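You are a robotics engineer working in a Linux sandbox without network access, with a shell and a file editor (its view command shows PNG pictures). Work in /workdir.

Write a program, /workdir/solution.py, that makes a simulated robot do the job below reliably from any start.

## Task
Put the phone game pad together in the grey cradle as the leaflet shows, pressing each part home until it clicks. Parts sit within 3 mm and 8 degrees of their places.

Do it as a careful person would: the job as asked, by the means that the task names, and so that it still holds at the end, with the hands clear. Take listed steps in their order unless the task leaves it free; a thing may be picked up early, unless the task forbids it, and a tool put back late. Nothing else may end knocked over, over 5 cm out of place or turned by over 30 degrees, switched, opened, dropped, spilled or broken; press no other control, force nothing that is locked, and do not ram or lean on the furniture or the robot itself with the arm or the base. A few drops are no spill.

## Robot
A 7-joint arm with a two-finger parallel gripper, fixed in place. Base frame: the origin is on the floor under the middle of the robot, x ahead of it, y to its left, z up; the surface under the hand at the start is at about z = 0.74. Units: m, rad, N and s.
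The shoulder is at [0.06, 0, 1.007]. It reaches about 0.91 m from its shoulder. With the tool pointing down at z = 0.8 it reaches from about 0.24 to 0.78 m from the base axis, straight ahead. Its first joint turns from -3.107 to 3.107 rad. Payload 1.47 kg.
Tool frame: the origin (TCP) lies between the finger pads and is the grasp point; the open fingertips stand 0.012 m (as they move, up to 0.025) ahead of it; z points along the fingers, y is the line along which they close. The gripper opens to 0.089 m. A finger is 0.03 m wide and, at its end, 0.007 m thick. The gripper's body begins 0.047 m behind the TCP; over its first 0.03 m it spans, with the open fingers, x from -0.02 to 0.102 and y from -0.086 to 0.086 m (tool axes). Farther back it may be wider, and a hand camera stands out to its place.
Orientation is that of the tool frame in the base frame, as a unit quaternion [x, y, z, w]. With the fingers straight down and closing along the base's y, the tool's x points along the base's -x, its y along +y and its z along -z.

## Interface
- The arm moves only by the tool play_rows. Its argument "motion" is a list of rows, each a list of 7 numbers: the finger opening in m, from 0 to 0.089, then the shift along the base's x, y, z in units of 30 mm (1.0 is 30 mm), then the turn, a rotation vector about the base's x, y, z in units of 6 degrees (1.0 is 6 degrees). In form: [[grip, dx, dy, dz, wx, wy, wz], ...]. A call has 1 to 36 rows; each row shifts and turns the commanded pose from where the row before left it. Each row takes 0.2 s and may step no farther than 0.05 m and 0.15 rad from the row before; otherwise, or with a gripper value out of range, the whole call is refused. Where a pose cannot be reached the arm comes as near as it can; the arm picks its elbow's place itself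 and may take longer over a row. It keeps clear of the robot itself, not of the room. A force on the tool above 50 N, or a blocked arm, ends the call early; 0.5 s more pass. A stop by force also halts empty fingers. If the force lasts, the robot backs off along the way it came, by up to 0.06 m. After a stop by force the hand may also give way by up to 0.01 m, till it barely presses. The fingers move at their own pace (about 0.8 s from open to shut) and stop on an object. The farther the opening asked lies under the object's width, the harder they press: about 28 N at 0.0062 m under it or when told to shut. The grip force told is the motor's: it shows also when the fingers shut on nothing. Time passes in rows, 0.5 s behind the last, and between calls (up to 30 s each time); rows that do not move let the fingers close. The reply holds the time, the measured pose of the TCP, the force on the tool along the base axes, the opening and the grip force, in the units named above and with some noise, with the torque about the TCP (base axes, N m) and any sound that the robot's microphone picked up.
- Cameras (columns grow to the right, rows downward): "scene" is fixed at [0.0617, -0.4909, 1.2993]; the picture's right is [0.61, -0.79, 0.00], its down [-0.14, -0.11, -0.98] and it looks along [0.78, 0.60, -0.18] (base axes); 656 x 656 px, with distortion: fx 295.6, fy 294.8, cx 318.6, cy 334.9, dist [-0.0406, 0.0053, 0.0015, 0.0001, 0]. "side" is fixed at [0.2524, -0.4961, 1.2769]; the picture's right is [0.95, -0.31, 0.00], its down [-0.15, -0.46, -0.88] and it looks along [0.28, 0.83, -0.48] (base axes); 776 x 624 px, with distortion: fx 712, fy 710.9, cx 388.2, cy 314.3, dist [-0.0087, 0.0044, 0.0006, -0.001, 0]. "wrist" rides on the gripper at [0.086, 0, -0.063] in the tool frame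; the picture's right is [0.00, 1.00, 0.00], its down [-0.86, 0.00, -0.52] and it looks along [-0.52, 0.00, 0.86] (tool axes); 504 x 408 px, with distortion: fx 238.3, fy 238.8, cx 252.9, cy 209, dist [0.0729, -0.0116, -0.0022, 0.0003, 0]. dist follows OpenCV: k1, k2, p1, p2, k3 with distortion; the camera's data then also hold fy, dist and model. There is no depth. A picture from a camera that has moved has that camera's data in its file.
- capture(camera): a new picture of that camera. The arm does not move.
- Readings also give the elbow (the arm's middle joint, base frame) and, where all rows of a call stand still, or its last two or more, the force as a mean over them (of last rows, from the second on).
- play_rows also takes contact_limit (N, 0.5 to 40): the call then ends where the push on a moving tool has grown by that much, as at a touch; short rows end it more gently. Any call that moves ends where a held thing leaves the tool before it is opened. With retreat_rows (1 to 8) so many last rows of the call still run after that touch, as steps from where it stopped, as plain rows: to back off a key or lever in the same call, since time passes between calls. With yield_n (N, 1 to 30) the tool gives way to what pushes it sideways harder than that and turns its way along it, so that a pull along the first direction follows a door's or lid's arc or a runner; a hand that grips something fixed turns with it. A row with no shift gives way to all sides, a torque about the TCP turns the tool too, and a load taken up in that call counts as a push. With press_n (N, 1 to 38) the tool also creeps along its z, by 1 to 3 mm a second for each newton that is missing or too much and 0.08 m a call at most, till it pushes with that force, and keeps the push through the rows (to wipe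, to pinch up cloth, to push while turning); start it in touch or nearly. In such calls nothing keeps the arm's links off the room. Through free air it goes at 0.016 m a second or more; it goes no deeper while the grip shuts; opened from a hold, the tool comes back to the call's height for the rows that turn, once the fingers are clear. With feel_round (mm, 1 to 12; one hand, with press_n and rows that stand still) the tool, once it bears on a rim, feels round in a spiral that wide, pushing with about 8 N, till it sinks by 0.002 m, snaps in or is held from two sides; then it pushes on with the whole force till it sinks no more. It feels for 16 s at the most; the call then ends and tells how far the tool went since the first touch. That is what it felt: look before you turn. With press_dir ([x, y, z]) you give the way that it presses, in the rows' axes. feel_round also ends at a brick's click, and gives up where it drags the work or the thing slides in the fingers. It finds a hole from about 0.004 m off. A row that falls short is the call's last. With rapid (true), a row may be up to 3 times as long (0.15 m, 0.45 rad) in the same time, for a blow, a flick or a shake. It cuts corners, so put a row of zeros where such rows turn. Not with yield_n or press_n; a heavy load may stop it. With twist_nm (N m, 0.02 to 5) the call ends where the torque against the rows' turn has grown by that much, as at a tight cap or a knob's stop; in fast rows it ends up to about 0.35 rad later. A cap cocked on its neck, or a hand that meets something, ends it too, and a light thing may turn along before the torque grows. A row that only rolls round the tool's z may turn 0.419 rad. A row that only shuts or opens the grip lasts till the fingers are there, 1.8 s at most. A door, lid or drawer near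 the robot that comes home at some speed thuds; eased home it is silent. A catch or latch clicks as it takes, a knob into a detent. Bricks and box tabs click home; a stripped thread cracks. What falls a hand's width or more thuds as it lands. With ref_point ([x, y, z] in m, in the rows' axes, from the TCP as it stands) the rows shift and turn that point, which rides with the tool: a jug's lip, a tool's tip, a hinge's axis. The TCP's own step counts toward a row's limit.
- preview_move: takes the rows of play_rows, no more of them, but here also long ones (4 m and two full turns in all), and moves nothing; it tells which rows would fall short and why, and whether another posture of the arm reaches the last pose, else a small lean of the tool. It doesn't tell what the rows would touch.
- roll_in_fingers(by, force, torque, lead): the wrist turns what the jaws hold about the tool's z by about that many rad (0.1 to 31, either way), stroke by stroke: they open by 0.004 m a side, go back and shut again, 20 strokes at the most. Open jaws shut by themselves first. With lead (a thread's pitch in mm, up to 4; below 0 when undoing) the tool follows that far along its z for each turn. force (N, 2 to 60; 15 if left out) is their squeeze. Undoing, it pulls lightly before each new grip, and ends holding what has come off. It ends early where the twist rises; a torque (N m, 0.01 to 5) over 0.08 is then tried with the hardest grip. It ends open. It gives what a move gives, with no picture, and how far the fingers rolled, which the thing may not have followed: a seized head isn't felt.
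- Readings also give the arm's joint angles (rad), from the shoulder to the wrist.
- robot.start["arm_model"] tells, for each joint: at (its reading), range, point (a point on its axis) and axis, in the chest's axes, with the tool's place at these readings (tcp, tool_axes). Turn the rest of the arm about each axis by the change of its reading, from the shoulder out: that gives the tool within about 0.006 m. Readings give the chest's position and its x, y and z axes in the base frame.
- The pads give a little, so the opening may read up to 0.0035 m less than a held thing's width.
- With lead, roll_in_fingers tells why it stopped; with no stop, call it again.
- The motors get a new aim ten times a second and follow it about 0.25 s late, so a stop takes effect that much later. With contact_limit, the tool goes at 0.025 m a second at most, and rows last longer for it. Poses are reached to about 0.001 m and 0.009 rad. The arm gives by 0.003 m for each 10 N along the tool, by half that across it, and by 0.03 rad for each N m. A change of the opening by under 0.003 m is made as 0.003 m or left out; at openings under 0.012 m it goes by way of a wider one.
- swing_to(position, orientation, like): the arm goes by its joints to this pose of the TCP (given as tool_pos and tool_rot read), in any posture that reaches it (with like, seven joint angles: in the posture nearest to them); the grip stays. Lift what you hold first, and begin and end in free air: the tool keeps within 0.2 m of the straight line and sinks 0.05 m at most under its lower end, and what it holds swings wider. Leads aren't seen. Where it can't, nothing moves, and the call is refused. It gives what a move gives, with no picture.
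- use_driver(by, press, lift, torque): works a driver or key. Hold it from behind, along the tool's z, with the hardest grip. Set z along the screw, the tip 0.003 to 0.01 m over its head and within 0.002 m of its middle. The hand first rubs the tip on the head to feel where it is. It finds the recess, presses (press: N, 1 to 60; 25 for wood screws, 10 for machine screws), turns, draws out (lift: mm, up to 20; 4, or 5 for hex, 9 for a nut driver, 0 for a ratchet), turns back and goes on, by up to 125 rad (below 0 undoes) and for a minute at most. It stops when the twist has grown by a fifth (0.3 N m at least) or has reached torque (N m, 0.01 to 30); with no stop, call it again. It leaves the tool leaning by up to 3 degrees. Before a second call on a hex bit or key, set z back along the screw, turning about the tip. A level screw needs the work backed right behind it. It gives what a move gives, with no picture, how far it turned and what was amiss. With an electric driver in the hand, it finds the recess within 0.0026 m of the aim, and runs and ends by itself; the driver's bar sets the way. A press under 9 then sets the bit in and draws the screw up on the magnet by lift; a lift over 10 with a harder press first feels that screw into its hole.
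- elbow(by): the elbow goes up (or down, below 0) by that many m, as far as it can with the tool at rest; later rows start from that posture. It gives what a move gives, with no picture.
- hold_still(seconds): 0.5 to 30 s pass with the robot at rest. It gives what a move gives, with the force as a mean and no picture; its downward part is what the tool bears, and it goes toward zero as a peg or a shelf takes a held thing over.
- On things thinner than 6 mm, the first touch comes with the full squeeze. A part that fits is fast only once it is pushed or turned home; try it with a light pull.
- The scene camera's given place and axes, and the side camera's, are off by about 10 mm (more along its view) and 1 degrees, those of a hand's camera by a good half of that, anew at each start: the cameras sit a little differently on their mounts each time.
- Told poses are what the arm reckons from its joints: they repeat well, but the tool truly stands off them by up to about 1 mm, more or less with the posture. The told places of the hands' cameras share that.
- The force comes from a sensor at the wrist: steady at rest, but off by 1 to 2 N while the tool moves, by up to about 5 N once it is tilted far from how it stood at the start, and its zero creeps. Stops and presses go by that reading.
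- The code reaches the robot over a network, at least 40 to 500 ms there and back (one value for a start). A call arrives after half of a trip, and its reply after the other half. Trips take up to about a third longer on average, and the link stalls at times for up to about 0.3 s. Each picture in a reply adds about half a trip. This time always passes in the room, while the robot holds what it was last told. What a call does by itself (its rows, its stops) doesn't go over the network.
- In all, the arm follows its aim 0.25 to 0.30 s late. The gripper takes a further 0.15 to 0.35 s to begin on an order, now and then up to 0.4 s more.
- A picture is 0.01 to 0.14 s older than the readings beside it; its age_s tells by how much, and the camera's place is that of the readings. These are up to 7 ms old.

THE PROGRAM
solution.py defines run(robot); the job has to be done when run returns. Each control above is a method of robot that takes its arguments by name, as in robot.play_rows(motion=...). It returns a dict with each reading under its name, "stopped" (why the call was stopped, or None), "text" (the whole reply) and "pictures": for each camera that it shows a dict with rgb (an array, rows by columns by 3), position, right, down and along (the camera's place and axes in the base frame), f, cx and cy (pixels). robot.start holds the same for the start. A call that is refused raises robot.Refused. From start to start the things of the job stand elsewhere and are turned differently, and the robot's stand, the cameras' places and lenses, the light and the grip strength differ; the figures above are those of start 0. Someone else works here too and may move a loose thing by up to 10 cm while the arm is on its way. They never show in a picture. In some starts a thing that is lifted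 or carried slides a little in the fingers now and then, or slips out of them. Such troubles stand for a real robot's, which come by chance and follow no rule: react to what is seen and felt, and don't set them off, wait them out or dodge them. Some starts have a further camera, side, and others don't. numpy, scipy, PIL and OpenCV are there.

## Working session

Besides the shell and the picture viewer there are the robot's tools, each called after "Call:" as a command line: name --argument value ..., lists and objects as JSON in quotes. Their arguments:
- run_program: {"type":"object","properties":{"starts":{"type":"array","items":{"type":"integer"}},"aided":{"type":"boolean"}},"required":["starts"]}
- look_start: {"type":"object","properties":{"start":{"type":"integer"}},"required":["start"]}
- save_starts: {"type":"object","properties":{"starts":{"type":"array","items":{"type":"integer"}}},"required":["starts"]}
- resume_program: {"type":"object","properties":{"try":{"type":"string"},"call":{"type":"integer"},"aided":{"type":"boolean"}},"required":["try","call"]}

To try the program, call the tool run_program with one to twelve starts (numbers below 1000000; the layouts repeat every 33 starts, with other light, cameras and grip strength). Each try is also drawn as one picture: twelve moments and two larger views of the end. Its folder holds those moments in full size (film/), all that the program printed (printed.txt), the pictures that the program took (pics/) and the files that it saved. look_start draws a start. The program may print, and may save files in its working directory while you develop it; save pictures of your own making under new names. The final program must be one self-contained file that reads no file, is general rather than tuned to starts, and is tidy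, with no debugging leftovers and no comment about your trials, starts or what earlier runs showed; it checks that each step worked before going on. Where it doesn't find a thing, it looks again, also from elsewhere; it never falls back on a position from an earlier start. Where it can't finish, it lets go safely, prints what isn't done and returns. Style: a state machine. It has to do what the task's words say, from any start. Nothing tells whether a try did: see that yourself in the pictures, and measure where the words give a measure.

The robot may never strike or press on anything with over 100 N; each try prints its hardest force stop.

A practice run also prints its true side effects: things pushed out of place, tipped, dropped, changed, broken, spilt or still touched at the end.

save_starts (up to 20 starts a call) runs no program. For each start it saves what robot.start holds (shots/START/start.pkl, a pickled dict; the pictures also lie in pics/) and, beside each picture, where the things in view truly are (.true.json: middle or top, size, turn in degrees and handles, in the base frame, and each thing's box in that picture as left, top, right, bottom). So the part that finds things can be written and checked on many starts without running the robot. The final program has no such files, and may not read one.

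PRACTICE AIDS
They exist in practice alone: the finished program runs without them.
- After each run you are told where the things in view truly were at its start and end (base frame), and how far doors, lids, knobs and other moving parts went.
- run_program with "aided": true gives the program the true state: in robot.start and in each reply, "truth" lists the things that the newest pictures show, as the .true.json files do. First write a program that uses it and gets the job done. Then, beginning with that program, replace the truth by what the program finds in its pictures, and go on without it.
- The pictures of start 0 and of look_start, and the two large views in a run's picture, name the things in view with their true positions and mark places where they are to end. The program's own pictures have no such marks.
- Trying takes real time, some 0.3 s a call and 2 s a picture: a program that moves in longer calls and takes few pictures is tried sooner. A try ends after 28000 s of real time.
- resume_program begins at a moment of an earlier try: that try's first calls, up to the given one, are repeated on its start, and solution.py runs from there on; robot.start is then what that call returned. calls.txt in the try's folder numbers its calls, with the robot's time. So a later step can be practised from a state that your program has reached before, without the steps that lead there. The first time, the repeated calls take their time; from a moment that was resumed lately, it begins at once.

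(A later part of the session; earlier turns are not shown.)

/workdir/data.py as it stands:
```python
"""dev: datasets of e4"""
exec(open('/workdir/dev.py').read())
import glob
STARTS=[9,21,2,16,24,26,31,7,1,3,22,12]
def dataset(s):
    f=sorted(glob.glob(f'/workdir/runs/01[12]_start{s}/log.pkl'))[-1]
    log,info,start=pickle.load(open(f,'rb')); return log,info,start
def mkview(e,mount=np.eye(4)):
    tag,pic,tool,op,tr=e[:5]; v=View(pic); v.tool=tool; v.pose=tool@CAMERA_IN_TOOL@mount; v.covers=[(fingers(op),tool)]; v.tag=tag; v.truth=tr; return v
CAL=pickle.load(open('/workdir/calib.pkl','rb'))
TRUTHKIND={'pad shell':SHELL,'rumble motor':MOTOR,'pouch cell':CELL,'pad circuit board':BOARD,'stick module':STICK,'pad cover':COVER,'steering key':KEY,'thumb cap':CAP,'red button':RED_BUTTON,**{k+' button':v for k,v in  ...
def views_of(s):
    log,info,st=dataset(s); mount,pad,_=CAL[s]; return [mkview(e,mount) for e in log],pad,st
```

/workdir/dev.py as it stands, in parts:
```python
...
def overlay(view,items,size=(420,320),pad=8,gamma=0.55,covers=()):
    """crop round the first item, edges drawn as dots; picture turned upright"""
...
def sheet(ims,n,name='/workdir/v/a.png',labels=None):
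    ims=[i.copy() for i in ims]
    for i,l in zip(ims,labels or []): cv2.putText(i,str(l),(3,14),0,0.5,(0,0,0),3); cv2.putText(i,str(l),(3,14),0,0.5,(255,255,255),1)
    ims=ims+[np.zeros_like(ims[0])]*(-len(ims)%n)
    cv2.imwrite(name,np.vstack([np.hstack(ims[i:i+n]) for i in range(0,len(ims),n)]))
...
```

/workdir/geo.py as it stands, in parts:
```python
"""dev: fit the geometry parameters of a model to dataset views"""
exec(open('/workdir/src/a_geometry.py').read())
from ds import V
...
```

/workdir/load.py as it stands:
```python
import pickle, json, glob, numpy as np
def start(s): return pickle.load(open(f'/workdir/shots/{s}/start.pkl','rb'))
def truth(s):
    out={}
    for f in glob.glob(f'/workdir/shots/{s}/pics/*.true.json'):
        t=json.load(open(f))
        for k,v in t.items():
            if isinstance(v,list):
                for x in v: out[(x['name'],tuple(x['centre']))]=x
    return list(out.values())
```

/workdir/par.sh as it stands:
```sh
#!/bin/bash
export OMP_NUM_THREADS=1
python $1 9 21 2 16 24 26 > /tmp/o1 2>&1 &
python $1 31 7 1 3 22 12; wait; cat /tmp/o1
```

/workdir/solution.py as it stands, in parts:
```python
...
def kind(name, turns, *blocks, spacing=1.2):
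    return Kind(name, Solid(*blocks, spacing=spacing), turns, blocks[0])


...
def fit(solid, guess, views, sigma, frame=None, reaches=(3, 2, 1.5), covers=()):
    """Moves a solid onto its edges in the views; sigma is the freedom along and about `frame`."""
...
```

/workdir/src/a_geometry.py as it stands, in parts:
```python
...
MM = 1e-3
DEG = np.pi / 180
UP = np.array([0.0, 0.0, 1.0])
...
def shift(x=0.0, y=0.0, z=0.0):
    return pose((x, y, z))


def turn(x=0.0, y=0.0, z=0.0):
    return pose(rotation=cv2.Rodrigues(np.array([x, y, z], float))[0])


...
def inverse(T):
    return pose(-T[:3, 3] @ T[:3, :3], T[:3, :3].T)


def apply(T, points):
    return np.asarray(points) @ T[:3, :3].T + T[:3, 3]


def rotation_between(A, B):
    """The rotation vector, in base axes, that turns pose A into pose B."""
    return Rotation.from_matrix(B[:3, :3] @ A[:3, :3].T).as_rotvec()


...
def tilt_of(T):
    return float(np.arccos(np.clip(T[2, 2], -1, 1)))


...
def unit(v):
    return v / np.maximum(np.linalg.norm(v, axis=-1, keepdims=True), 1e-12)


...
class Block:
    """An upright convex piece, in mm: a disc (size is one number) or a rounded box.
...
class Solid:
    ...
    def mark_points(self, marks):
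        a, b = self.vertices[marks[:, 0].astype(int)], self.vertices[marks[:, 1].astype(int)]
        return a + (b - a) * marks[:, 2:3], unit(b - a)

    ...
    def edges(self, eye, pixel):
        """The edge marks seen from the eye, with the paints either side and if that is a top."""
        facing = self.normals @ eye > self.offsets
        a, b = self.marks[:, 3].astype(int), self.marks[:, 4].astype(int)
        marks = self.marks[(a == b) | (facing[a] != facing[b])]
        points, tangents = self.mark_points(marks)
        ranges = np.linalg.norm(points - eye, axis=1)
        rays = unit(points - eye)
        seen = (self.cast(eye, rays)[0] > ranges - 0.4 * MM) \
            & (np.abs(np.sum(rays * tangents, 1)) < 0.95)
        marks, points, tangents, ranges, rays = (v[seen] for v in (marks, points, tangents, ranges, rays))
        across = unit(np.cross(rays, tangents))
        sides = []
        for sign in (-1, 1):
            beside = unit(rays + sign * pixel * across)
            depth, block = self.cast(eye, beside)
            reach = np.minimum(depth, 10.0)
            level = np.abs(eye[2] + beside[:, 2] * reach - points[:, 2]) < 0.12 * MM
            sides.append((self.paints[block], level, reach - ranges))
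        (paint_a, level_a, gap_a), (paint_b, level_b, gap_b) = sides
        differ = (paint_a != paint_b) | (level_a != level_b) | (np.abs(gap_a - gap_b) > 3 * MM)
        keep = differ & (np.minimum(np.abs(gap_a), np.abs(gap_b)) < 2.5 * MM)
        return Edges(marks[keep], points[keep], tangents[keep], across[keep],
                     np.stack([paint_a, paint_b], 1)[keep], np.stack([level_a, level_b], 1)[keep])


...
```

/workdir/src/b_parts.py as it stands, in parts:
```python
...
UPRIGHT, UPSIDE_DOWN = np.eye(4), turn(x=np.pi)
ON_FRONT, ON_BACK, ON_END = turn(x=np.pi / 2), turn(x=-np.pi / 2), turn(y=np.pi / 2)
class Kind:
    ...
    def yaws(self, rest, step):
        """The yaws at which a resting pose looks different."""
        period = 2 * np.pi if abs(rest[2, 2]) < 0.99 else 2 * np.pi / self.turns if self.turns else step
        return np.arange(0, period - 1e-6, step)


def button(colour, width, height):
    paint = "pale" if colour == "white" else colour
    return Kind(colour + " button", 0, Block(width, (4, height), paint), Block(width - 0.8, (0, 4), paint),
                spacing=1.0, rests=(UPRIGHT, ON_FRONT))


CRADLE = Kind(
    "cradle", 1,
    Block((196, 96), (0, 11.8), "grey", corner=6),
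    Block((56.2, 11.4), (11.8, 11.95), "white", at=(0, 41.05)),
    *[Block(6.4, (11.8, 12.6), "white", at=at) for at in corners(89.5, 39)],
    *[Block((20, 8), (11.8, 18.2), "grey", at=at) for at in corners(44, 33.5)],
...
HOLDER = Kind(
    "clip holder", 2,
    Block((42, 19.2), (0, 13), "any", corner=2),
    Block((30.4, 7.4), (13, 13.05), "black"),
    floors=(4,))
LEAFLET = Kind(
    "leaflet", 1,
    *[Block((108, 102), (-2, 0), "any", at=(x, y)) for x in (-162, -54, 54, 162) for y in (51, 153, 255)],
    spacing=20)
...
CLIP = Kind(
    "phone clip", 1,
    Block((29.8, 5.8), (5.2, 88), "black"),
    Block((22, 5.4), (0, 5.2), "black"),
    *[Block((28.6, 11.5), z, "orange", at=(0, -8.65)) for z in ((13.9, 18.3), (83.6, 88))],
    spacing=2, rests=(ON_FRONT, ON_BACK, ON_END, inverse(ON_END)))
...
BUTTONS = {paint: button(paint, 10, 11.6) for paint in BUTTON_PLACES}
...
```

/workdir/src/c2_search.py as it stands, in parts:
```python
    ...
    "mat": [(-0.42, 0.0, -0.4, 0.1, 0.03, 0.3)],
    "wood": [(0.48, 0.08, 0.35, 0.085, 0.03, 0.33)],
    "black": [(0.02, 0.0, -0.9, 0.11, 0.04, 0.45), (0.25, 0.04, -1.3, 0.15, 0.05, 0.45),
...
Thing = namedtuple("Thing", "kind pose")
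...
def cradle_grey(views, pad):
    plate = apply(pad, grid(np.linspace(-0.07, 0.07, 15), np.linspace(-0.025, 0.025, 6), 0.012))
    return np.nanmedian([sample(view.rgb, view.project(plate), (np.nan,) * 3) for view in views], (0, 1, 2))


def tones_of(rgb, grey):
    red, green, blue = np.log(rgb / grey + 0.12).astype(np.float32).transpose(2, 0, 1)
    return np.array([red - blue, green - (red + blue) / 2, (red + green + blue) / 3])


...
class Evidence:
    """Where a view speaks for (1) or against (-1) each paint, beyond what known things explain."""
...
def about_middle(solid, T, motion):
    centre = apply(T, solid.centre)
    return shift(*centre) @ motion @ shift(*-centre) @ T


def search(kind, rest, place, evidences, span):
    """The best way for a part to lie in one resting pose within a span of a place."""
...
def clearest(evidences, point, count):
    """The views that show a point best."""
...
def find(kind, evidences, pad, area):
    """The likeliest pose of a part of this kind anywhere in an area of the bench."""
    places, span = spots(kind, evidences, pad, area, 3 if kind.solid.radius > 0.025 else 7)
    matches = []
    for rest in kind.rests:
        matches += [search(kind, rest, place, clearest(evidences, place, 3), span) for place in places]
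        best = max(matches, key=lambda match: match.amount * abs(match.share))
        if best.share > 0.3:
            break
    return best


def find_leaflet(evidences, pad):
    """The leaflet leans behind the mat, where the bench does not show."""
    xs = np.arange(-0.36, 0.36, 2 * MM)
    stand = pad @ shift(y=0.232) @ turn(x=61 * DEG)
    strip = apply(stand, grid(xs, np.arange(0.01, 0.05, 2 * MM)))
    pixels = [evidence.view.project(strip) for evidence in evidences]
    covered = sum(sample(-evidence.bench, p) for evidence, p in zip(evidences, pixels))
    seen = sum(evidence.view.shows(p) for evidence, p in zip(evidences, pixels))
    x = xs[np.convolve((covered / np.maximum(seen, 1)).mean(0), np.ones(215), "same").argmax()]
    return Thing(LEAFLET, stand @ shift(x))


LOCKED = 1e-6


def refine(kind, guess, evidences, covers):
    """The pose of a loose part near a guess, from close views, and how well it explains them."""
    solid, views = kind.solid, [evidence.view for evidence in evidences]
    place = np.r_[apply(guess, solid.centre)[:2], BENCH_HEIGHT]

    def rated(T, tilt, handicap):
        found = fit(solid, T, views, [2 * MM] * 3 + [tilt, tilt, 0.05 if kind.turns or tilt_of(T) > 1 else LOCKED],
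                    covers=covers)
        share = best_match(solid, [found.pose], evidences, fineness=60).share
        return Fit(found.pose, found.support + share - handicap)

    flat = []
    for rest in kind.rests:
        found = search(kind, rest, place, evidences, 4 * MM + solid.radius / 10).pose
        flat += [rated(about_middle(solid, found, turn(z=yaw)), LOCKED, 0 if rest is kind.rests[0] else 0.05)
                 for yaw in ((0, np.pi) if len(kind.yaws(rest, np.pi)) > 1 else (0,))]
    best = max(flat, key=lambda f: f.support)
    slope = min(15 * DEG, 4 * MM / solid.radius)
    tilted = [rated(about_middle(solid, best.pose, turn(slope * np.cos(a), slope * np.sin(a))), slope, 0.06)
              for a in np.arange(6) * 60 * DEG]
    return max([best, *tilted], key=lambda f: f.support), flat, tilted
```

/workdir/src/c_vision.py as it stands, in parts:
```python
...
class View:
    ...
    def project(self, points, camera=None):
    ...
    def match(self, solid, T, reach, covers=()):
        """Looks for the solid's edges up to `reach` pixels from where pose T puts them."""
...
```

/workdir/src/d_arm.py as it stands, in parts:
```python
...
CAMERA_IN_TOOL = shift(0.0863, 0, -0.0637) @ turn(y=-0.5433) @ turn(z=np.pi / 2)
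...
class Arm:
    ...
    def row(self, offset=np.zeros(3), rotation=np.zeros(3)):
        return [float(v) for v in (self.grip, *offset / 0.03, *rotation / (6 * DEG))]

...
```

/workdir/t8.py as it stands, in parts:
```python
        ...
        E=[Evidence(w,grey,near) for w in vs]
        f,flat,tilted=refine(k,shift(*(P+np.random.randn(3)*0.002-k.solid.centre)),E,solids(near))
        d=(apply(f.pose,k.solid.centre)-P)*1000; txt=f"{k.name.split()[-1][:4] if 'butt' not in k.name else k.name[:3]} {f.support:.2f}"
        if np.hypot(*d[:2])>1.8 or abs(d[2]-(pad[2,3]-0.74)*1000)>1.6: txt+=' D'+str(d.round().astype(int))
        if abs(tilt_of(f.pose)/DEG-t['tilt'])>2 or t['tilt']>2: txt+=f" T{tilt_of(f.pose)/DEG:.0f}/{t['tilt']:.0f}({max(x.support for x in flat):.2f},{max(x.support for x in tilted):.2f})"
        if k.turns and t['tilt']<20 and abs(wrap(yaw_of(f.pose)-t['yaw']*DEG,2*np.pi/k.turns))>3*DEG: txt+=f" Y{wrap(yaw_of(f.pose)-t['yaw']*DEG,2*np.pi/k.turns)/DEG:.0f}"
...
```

```bash
cd /workdir && cat > t9.py <<'EOF'
exec(open('data.py').read())
KINDS={k.name:k for k in [*TRUTHKIND.values(),CLIP,HOLDER,LEAFLET]}
ims=[];lab=[]
for s in STARTS:
    V,pad,st=views_of(s)
    for name,T,idx,t,txt in pickle.load(open(f'/tmp/ref{s}.pkl','rb')):
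        if t['tilt']>80 or float(txt.split()[1])<1.05 or (s==21 and name[:3] in('red','ora')) or (s,txt[:3])in((3,'pur'),(16,'whi')):
            for i in idx: ims.append(overlay(V[i],[(KINDS[name].solid,T)],size=(175,170),pad=7,gamma=0.6)); lab.append(f'{s} {txt[:8]}')
sheet(ims,8,labels=lab)
EOF
OMP_NUM_THREADS=1 python t9.py; python - <<'EOF'
from load import truth
for t in truth(2):
    if 'button' in t['name'] or 'cap' in t['name']: print(t)
EOF
```

```text
{'name': 'red button', 'centre': [0.487, 0.208, 0.744], 'size': [0.009, 0.009, 0.011], 'yaw': -134.0, 'tilt': 90, 'foot_top_z': [0.738, 0.751]}
{'name': 'orange button', 'centre': [0.526, 0.4, 0.75], 'size': [0.01, 0.01, 0.012], 'yaw': -115.0, 'tilt': 0, 'foot_top_z': [0.744, 0.756]}
{'name': 'teal button', 'centre': [0.565, 0.474, 0.746], 'size': [0.01, 0.01, 0.012], 'yaw': -7.0, 'tilt': 0, 'foot_top_z': [0.74, 0.752]}
{'name': 'purple button', 'centre': [0.46, 0.126, 0.746], 'size': [0.01, 0.01, 0.012], 'yaw': 38.0, 'tilt': 0, 'foot_top_z': [0.74, 0.752]}
{'name': 'white button', 'centre': [0.466, 0.195, 0.746], 'size': [0.01, 0.01, 0.012], 'yaw': -69.0, 'tilt': 0, 'foot_top_z': [0.74, 0.752]}
{'name': 'thumb cap', 'centre': [0.418, 0.26, 0.749], 'size': [0.02, 0.019, 0.019], 'yaw': -162.0, 'tilt': 0, 'foot_top_z': [0.74, 0.759], 'box': [250, 341, 257, 350]}
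{'name': 'thumb cap', 'centre': [0.409, 0.448, 0.749], 'size': [0.02, 0.019, 0.019], 'yaw': -92.0, 'tilt': 0, 'foot_top_z': [0.74, 0.759], 'box': [228, 314, 235, 322]}
```

View /workdir/v/a.png

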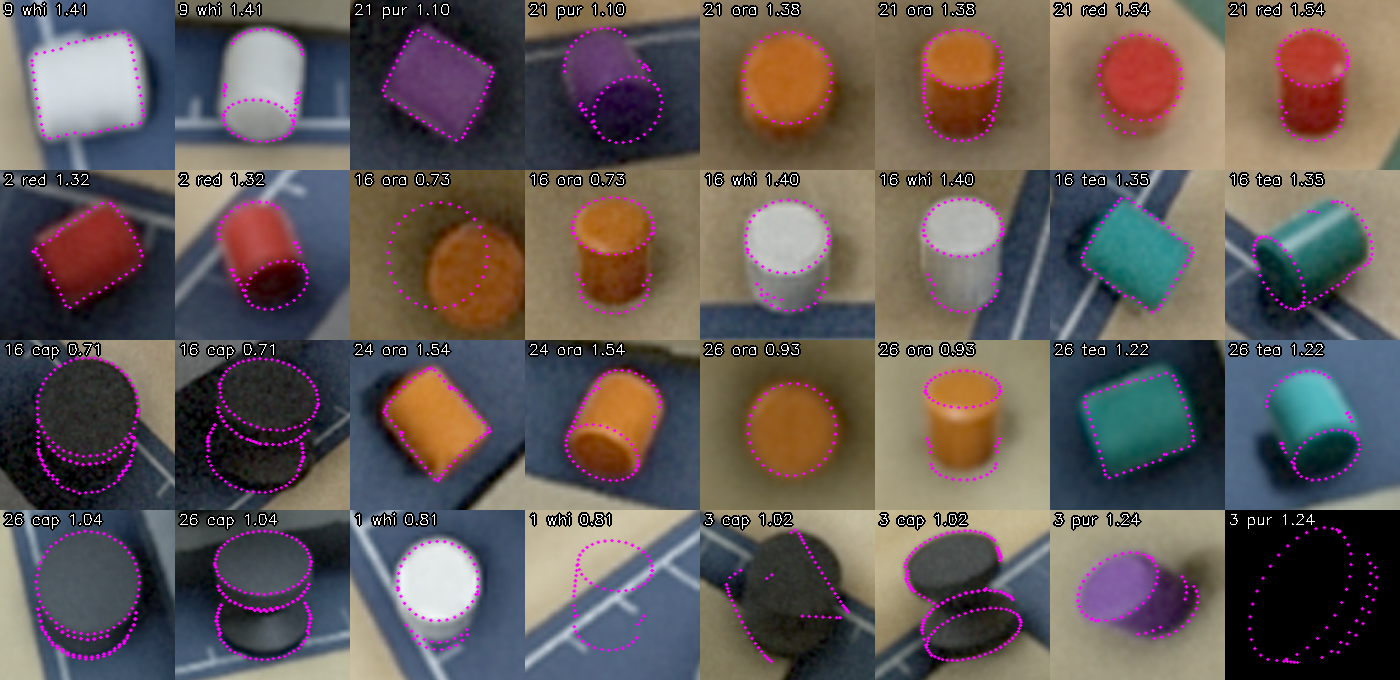

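```bash
cd /workdir && cat > t1.py <<'EOF'
exec(open('data.py').read())
for s in STARTS:
    log,info,st=dataset(s); row=[]
    for i,e in enumerate(log):
        d=(np.array(e[1]['position'])-apply(e[2],CAMERA_IN_TOOL[:3,3]))*1000
        if np.linalg.norm(d)>1.8: row.append((i,e[0],d.round(1)))
    print(s,len(log),row)
for s in (16,26):
    log,info,st=dataset(s); pad=CAL[s][1]
    for e in log[19:24]: print(s,e[0],(apply(inverse(pad),e[2][:3,3])*1000).round(),(e[2][:3,2]@pad[:3,:3]).round(2),[(t['centre']) for t in e[4] if t['name']=='orange button'],e[1]['age_s'])
EOF
OMP_NUM_THREADS=1 python t1.py; grep -h -i "fail\|no view" runs/012_*/printed.txt | cut -c1-200; sed -n 1,3p runs/012_start16/calls.txt | cut -c1-200; grep -n "" runs/012_start16/calls.txt | sed -n 52,64p | cut -c1-200
```

```text
9 46 []
21 45 []
2 45 []
16 45 []
24 45 []
26 45 []
31 22 []
7 22 []
1 46 []
3 45 []
22 22 []
12 45 []
16 survey [ -88. -208.  177.] [ 0. -0. -1.] [[0.541, 0.413, 0.746]] 0.024
16 survey [-288. -209.  177.] [-0. -0. -1.] [[0.541, 0.413, 0.746]] 0.022
16 close orange button [-359.  -68.   59.] [-0.13  0.22 -0.97] [[0.541, 0.413, 0.746]] 0.051
16 close2 orange button [-398.  -10.   64.] [-0.25  0.   -0.97] [[0.541, 0.413, 0.746]] 0.027
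16 close white button [-369.  -40.   61.] [ 0. -0. -1.] [[0.541, 0.413, 0.746]] 0.031
26 survey [-100. -208.  176.] [-0. -0. -1.] [[0.464, 0.66, 0.746]] 0.036
26 survey [-300. -207.  175.] [-0.01 -0.01 -1.  ] [[0.464, 0.66, 0.746]] 0.014
26 close orange button [-357. -145.   58.] [-0.13  0.22 -0.97] [[0.464, 0.66, 0.746]] 0.016
26 close2 orange button [-396.  -85.   64.] [-0.25  0.06 -0.97] [[0.464, 0.66, 0.746]] 0.019
26 close pad circuit board [-156.  127.   94.] [ 0.07  0.25 -0.96] [[0.464, 0.66, 0.746]] 0.043
    if not pilot.travel(T,relief): print('travel failed',tag,arm.reading['stopped'],distance(arm.tool,T))
    if not pilot.travel(T,relief): print('travel failed',tag,arm.reading['stopped'],distance(arm.tool,T))
    if not pilot.travel(T,relief): print('travel failed',tag,arm.reading['stopped'],distance(arm.tool,T))
1 9.5 s play_rows
2 9.8 s capture
3 12.8 s play_rows
52:52 107.1 s play_rows
53:53 107.5 s capture
54:54 116.1 s play_rows
55:55 120.2 s play_rows
56:56 120.6 s capture
57:57 124.1 s play_rows
58:58 124.4 s capture
59:59 126.0 s play_rows
60:60 128.7 s swing_to
61:61 130.0 s play_rows
62:62 130.3 s capture
63:63 134.2 s play_rows
64:64 134.5 s capture
```

```bash
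cd /workdir && python - <<'EOF'
s=open('src/b_parts.py').read()
s=s.replace('''Block(width, (4, height), paint), Block(width - 0.8, (0, 4), paint),
                spacing=1.0, rests=(UPRIGHT, ON_FRONT))''','''Block(width, (0, height), paint), spacing=1.0, rests=(UPRIGHT, ON_FRONT))''')
open('src/b_parts.py','w').write(s)
EOF
cat > t1.py <<'EOF'
exec(open('data.py').read())
ims=[]
for s in (16,26):
    V,pad,st=views_of(s); grey=cradle_grey(V[:9],pad); t=[t for t in V[21].truth if t['name']=='orange button'][0]; k=BUTTONS['orange']
    T=shift(*t['centre'][:2],pad[2,3])
    for v in V[21:23]:
        e=Evidence(v,grey); ims.append(overlay(v,[(k.solid,T)],size=(300,300),pad=40,gamma=1)); 
        c=v.project(np.array(t['centre'])).astype(int); print(c,tones_of(v.rgb,grey)[:,c[1]-25,c[0]])
        v.rgb=np.dstack([e.images['orange']*127+127]*3); ims.append(overlay(v,[(k.solid,T)],size=(300,300),pad=40,gamma=1))
sheet(ims,4)
EOF
OMP_NUM_THREADS=1 python t1.py
```

```text
[254 128] [ 0.7813  0.1282 -0.1445]
[257 200] [0.7149 0.1277 0.0919]
[252 145] [ 0.7475  0.1308 -0.1561]
[253 203] [0.6421 0.0841 0.2956]
```

View /workdir/v/a.png

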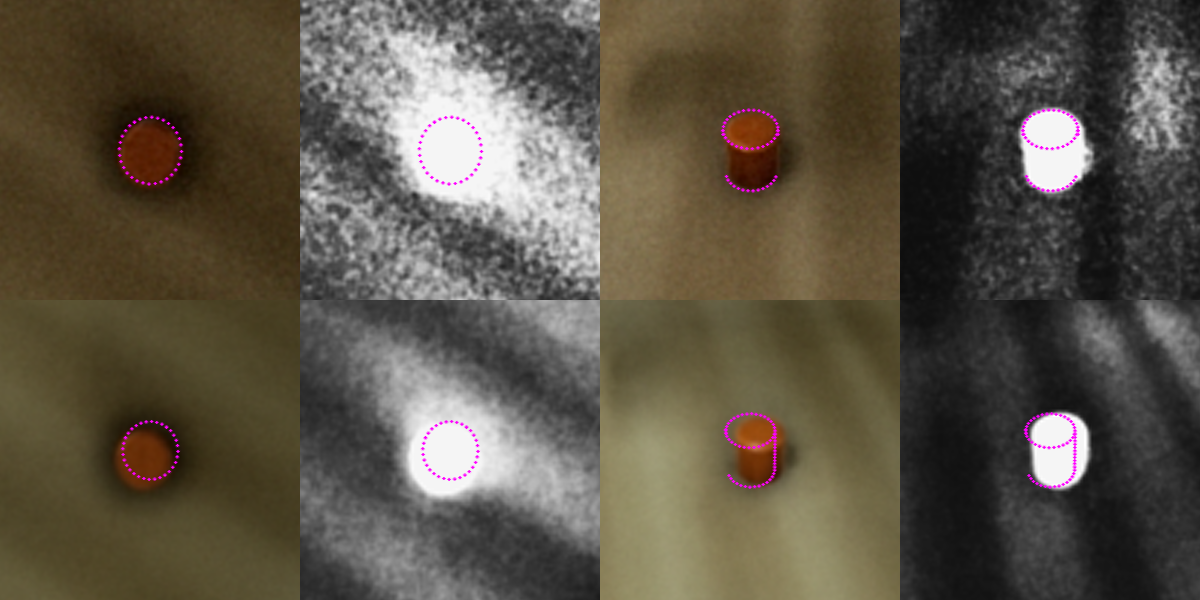

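```bash
cd /workdir && python - <<'EOF'
s=open('src/c2_search.py').read()
s=s.replace('''(0.48, 0.08, 0.35, 0.085, 0.03, 0.33)],''','''(0.48, 0.08, 0.35, 0.085, 0.03, 0.33), (0.72, 0.12, -0.2, 0.14, 0.035, 0.35)],''')
open('src/c2_search.py','w').write(s)
s=open('src/a_geometry.py').read()
s=s.replace('''        keep = differ & (np.minimum(np.abs(gap_a), np.abs(gap_b)) < 2.5 * MM)''','''        allowed = np.where(marks[:, 3] == marks[:, 4], 2.5, 7) * MM
        keep = differ & (np.minimum(np.abs(gap_a), np.abs(gap_b)) < allowed)''')
open('src/a_geometry.py','w').write(s)
EOF
cat > t9.py <<'EOF'
exec(open('data.py').read())
KINDS={k.name:k for k in [*TRUTHKIND.values(),CLIP,HOLDER,LEAFLET]}
ims=[];lab=[]
for s in STARTS:
    V,pad,st=views_of(s)
    for name,T,idx,t,txt in pickle.load(open(f'/tmp/ref{s}.pkl','rb')):
        if t['tilt']>80 and 'button' in name:
            print(s,t['yaw'],np.arctan2(T[1,2],T[0,2])/DEG)
            for i in idx:
                v=V[i]; k=KINDS[name]; c=v.project(apply(T,k.solid.centre)); a=v.project(apply(T,k.solid.centre+UP*0.005))-c; a=unit(a); sc=9
                R=np.array([[a[0],a[1]],[-a[1],a[0]]])*sc; A=np.c_[R,np.array([172,140])-R@c]
                ims.append(cv2.warpAffine((255*(v.rgb[...,::-1]/255)**0.6).astype(np.uint8),A,(344,280),flags=cv2.INTER_LANCZOS4)); lab.append(s)
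sheet(ims,4,labels=lab)
EOF
OMP_NUM_THREADS=1 python t9.py
```

```text
9 86.0 -5.0942473231385055
21 -47.0 46.7251429473567
2 -134.0 138.60237449513505
16 -94.0 -4.493715761872915
24 175.0 85.36948336889373
26 7.0 -86.38339500316417
```

View /workdir/v/a.png

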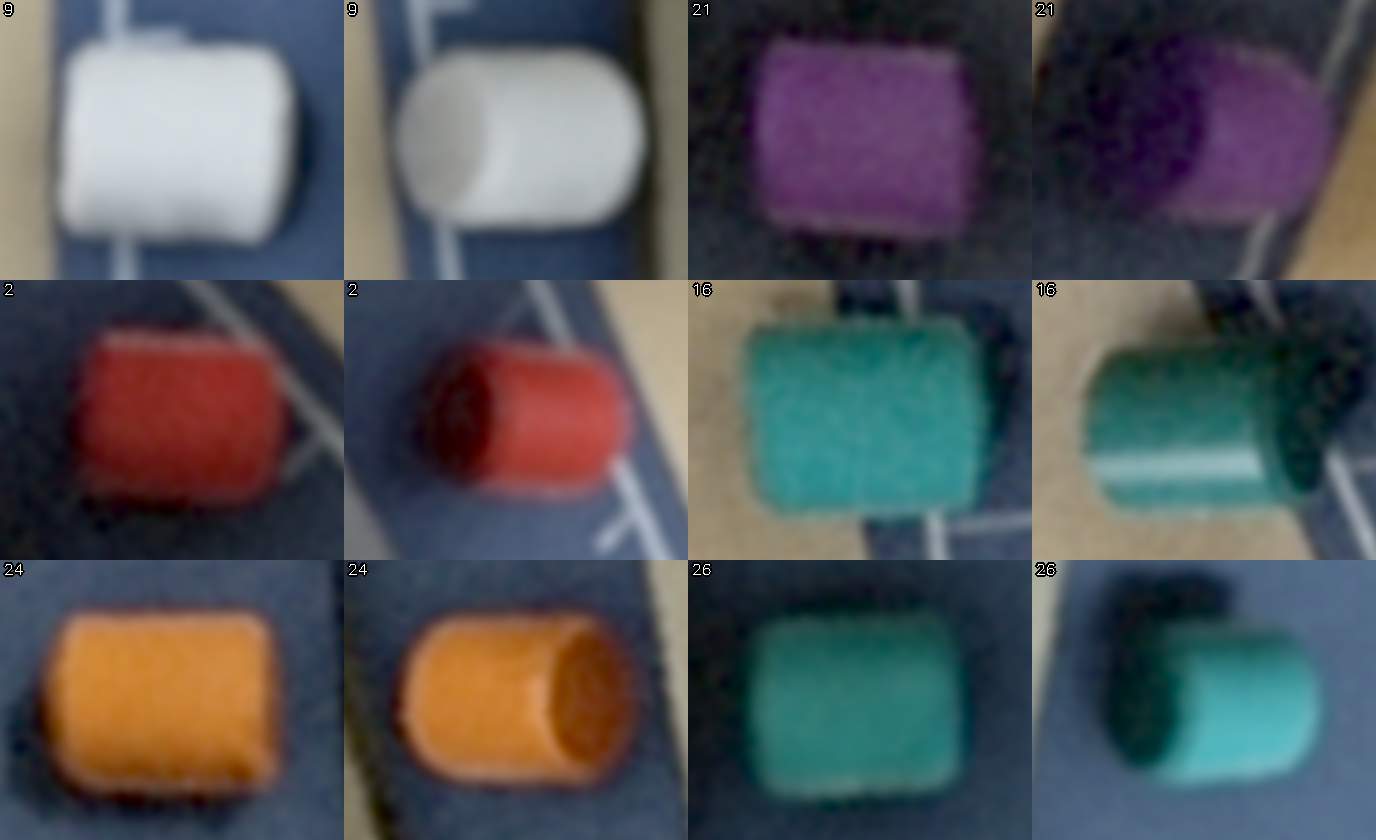

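```bash
cd /workdir
python - <<'EOF'
s=open('src/c2_search.py').read()
i=s.index('    matches = []\n    for rest in kind.rests:'); j=s.index('def find_leaflet')
s=s[:i]+'''    rated = []
    for rest, prior in zip(kind.rests, (1, 0.4, 0.3, 0.3)):
        matches = [search(kind, rest, place, clearest(evidences, place, 3), span) for place in places]
        rated += [(prior * match.amount * abs(match.share), match) for match in matches]
        best = max(rated, key=lambda entry: entry[0])[1]
        if best.share > 0.3:
            break
    return best


'''+s[j:]
i=s.index('    flat = []\n')
s=s[:i]+'''    flat = []
    for rest, handicap in zip(kind.rests, (0, 0.08, 0.12, 0.12)):
        found = search(kind, rest, place, evidences, 4 * MM + solid.radius / 10).pose
        ways = (0, np.pi) if len(kind.yaws(rest, np.pi)) > 1 else (0,)
        flat.append(max((rated(about_middle(solid, found, turn(z=yaw)), LOCKED, handicap) for yaw in ways),
                        key=lambda f: f.support))
    slope = min(15 * DEG, 4 * MM / solid.radius)
    best = max(flat, key=lambda f: f.support)
    tilted = [rated(about_middle(solid, start.pose, turn(slope * np.cos(a), slope * np.sin(a))), slope, handicap)
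              for start, handicap in [(flat[0], 0.1)] + [(best, 0.18)] * (best is not flat[0])
              for a in np.arange(6) * 60 * DEG]
    return max([best, *tilted], key=lambda f: f.support), flat, tilted
'''
open('src/c2_search.py','w').write(s)
EOF
cat > t1.py <<'EOF'
exec(open('data.py').read())
ims=[]
for s in (31,22,3):
    V,pad,st=views_of(s); grey=cradle_grey(V[:9],pad); S=[v for v in V if v.tag=='survey']; E=[Evidence(v,grey,[Thing(CRADLE,pad)]) for v in S]
    L=find_leaflet(E,pad); print((inverse(pad)@L.pose)[:3,3])
    f=fit(LEAFLET.solid,L.pose,S,[0.01,0.005,0.005,0.02,1e-6,0.01],frame=pad,reaches=(8,6,4,2)); print((inverse(pad)@f.pose)[:3,3],f.support,tilt_of(f.pose)/DEG)
    for v in (S[0],S[1],S[3]):
        im=v.rgb[...,::-1].astype(np.uint8).copy()
        for q in v.project(apply(L.pose,LEAFLET.solid.mark_points(LEAFLET.solid.marks)[0])): cv2.circle(im,tuple(int(x) for x in q),2,(255,0,255),-1)
        ims.append(cv2.resize(im,None,fx=0.9,fy=0.9))
sheet(ims,3)
EOF
OMP_NUM_THREADS=1 python t1.py; ./par.sh t8.py | sed -E 's/[a-z]+ 1\.[1-9][0-9]\|//g'
```

```text
[-0.004  0.232  0.   ]
[-0.0073  0.2316  0.0071] 0.664406139302898 61.51590277335786
[-0.004  0.232  0.   ]
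[-0.0055  0.2326  0.0047] 0.8561089081423623 61.09857813089572
[-0.032  0.232  0.   ]
[-0.031   0.2314 -0.0036] 0.7622115107683035 60.420698316385746
31 1 whi 1.20
7 1 cap 1.36
1 22 ora 1.65 D[ 2  1 -2] T5/0(1.63,1.65)|modu 1.44 T18/19(0.99,1.44)|tea 1.32 T6/0(1.30,1.32)|whi 0.76|moto 1.47
3 28 cap 1.02 T14/17(0.82,1.02)|tea 1.26 D[ 1  2 -3] T6/0(1.23,1.26)|pur 1.30 D[-3  5 -9] T5/0(1.13,1.30)|whi 1.51 T6/0(1.50,1.51)|red 1.37
22 1 cap 1.36
12 30 tea 1.42 T7/0(1.41,1.42)|pur 1.29 T4/0(1.17,1.29)|cap 1.08|red 1.33 T7/0(1.31,1.33)|moto 1.51
9 18 whi 1.37 T90/90(1.37,1.36)|ora 1.52 T7/0(1.51,1.52)|tea 1.34 D[-2  1 -2] T13/0(1.29,1.34)|cove 1.49 T4/4(1.28,1.49)|red 1.31 T14/0(1.31,1.31)
21 26 pur 1.06 T90/90(1.06,0.98)|ora 1.54 T7/0(1.46,1.54)|modu 1.09|red 1.52
2 24 tea 1.37 T7/0(1.34,1.37)|ora 1.58 T7/0(1.47,1.58)|red 1.27 T90/90(1.27,1.25)|pur 1.51 T7/0(1.44,1.51)|modu 1.08|moto 1.33
16 27 ora 1.45 T5/0(1.43,1.45)|whi 1.40 D[ 1  0 -3] T3/0(1.31,1.40)|tea 1.23 T90/90(1.23,1.22)|cap 0.83|red 1.53 T9/0(1.47,1.53)
24 23 ora 1.45 T86/90(1.45,1.45)|modu 1.57 D[ 0 -1  2]
26 26 ora 1.52 D[ 2  0 -1] T6/0(1.44,1.52)|boar 1.43 D[ 1 -1  1]|tea 1.18 D[ 1 -1 -1] T90/90(1.18,1.10)|whi 1.54 D[ 2 -1  0] T6/0(1.53,1.54)|cap 1.04|shel 1.33 D[ 1 -1  0]|red 1.48 T9/0(1.48,1.48)
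```

View /workdir/v/a.png

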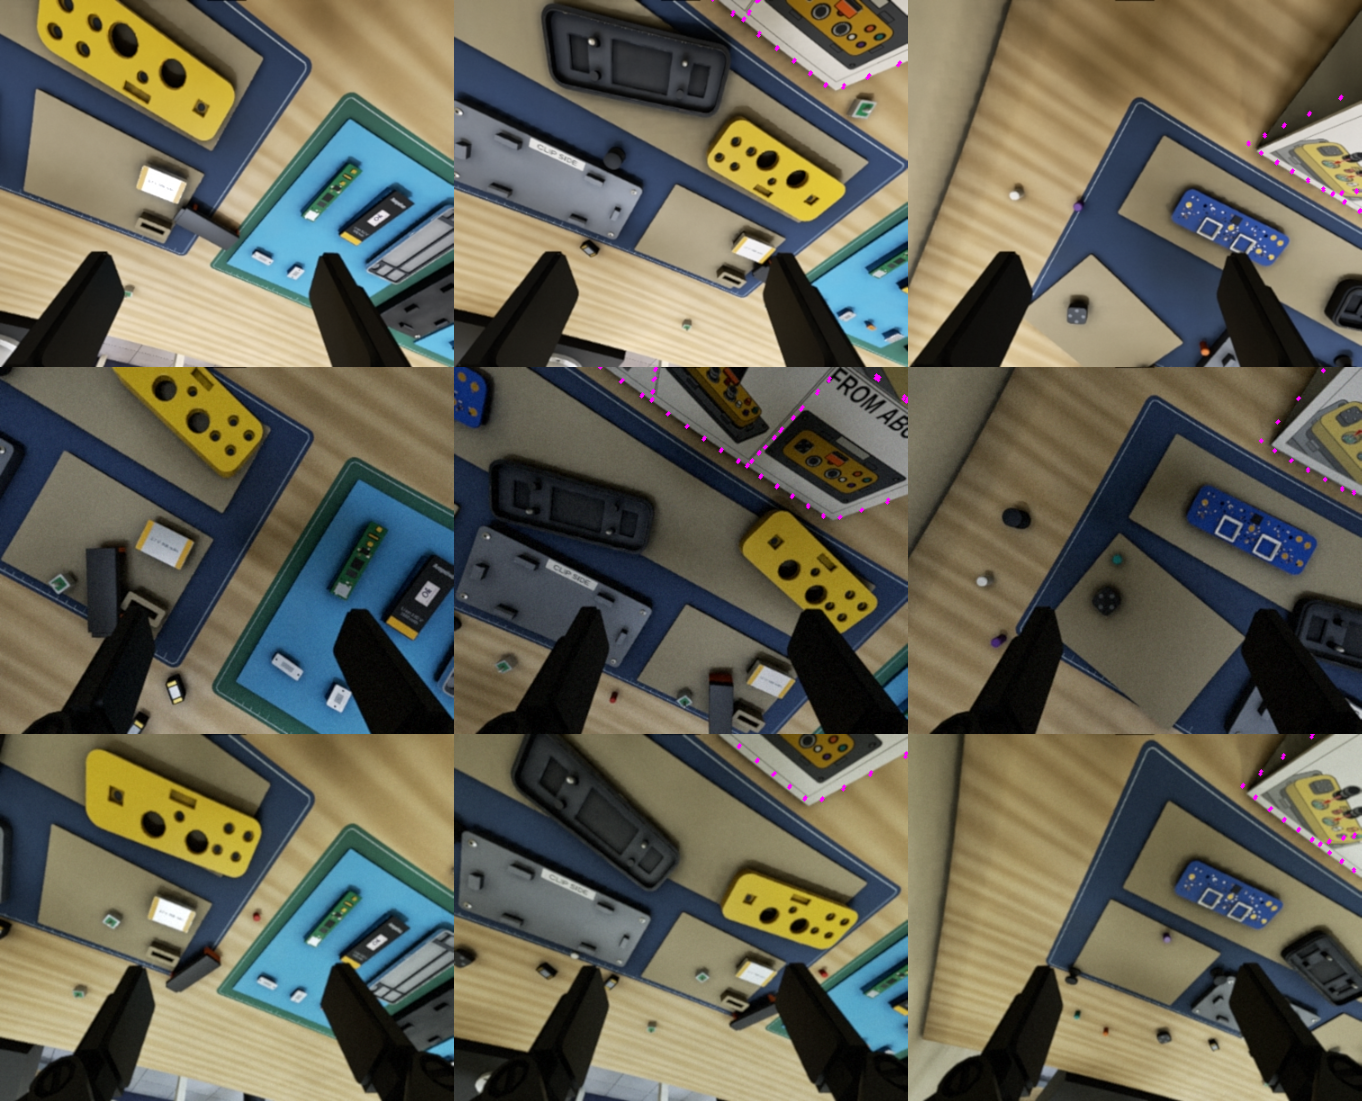

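```bash
cd /workdir && python - <<'EOF'
s=open('src/c2_search.py').read()
i=s.index('    slope = min(15 * DEG')
s=s[:i]+'''    best = max(flat, key=lambda f: f.support)
    slope = CARD / np.linalg.norm(solid.hull[:, :2], axis=1).max() / 2
    starts = [(flat[0].pose, 0.1)] + [(best.pose, 0.2)] * (best is not flat[0])
    for (start, handicap), way in itertools.product(starts, np.arange(6) * 60 * DEG):
        found = rated(about_middle(solid, start, turn(*1.3 * slope * np.array([np.cos(way), np.sin(way)]))),
                      slope, handicap)
        if found.support > best.support and np.linalg.norm(rotation_between(start, found.pose)[:2]) > 0.75 * slope:
            best = found
    return best
'''
s=s.replace('LOCKED = 1e-6\n','LOCKED = 1e-6\nCARD = 4 * MM  # a part may lie with one edge on a card this thick\n')
open('src/c2_search.py','w').write(s)
s=open('t8.py').read()
s=s.replace('f,flat,tilted=refine','f=refine').replace('({max(x.support for x in flat):.2f},{max(x.support for x in tilted):.2f})','')
open('t8.py','w').write(s)
EOF
./par.sh t8.py | sed -E 's/[a-z]+ 1\.[1-9][0-9]\|//g'
cat > t10.py <<'EOF'
exec(open('data.py').read())
R={}
for s in STARTS:
    pad=CAL[s][1]; rows=pickle.load(open(f'/tmp/ref{s}.pkl','rb'))
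    if len(rows)<5: continue
    D=np.array([np.r_[T[:2,3]-t['centre'][:2],T[2,3]-t['foot_top_z'][0]] for n,T,i,t,x in rows if t['tilt']<2 and tilt_of(T)<0.01])*1000
    med=np.median(D,0); print(s,med.round(1),round((pad[2,3]-0.74)*1000,1))
    for (n,T,i,t,x),d in zip([r for r in rows if r[3]['tilt']<2 and tilt_of(r[1])<0.01],D): R.setdefault('button' if 'butt' in n and n[0]!='r' else n,[]).append(d-np.r_[med[:2],(pad[2,3]-0.74)*1000])
for n,d in R.items(): d=np.array(d); print(f'{n:14s}',len(d),'xy rms',np.sqrt(np.median(d[:,:2]**2)*2.2).round(2),'z',np.percentile(d[:,2],[10,25,50,75,90]).round(2))
EOF
OMP_NUM_THREADS=1 python t10.py
```

```text
31 1 whi 1.19
7 1 cap 1.36
1 26 modu 1.43 T18/19|whi 0.76|moto 1.47
3 24 cap 0.88 D[ 2  1 -2] T11/17|pur 1.13 D[-2  3 -7]|red 1.36
22 1 cap 1.35
12 31 cap 1.09|moto 1.51
9 29 whi 1.36 T90/90|modu 1.09|cove 1.49 T4/4|red 1.40
21 26 pur 1.07 T90/90|modu 1.09|red 1.53
2 31 red 1.25 T90/90|modu 1.07|moto 1.33
16 33 tea 1.22 T90/90|cap 0.84|red 1.47
24 23 ora 1.46 T85/90|modu 1.56
26 26 ora 1.43 D[ 2  0 -1]|boar 1.43 D[ 1 -1  1]|tea 1.18 D[ 2 -1  1] T75/90|cap 1.05|shel 1.20 D[ 2 -2  0]|red 1.49
9 [-0.1  0.5 -0.4] -0.1
21 [-0.5  0.2 -0.2] -0.5
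2 [-0.3 -0.1 -0.6] -0.3
16 [ 0.  -0.3 -1.5] -1.4
24 [ 0.2 -0.5  0.4] 0.3
26 [ 1.1 -1.2  0.1] 0.1
1 [ 0.8  0.4 -0.7] -1.0
3 [ 0.7  0.8 -1.9] -1.7
12 [-0.2  0.3  1.2] 1.0
thumb cap      17 xy rms 0.43 z [-0.45 -0.25 -0.08  0.17  0.42]
button         31 xy rms 0.57 z [-1.32 -0.94 -0.69 -0.32  0.28]
board          9 xy rms 0.38 z [-0.33 -0.23  0.22  0.31  0.57]
steering key   9 xy rms 0.43 z [-0.3  -0.01  0.24  0.41  0.89]
motor          18 xy rms 0.44 z [-0.43 -0.19  0.19  0.39  0.48]
shell          9 xy rms 0.43 z [-0.04  0.1   0.25  0.44  0.54]
stick module   17 xy rms 0.38 z [-0.76 -0.54 -0.41 -0.07  0.37]
cell           9 xy rms 0.45 z [0.17 0.27 0.34 0.64 0.86]
red button     8 xy rms 0.56 z [-0.73 -0.26  0.13  0.29  0.46]
cover          7 xy rms 0.45 z [-0.01  0.18  0.3   0.66  0.71]
```

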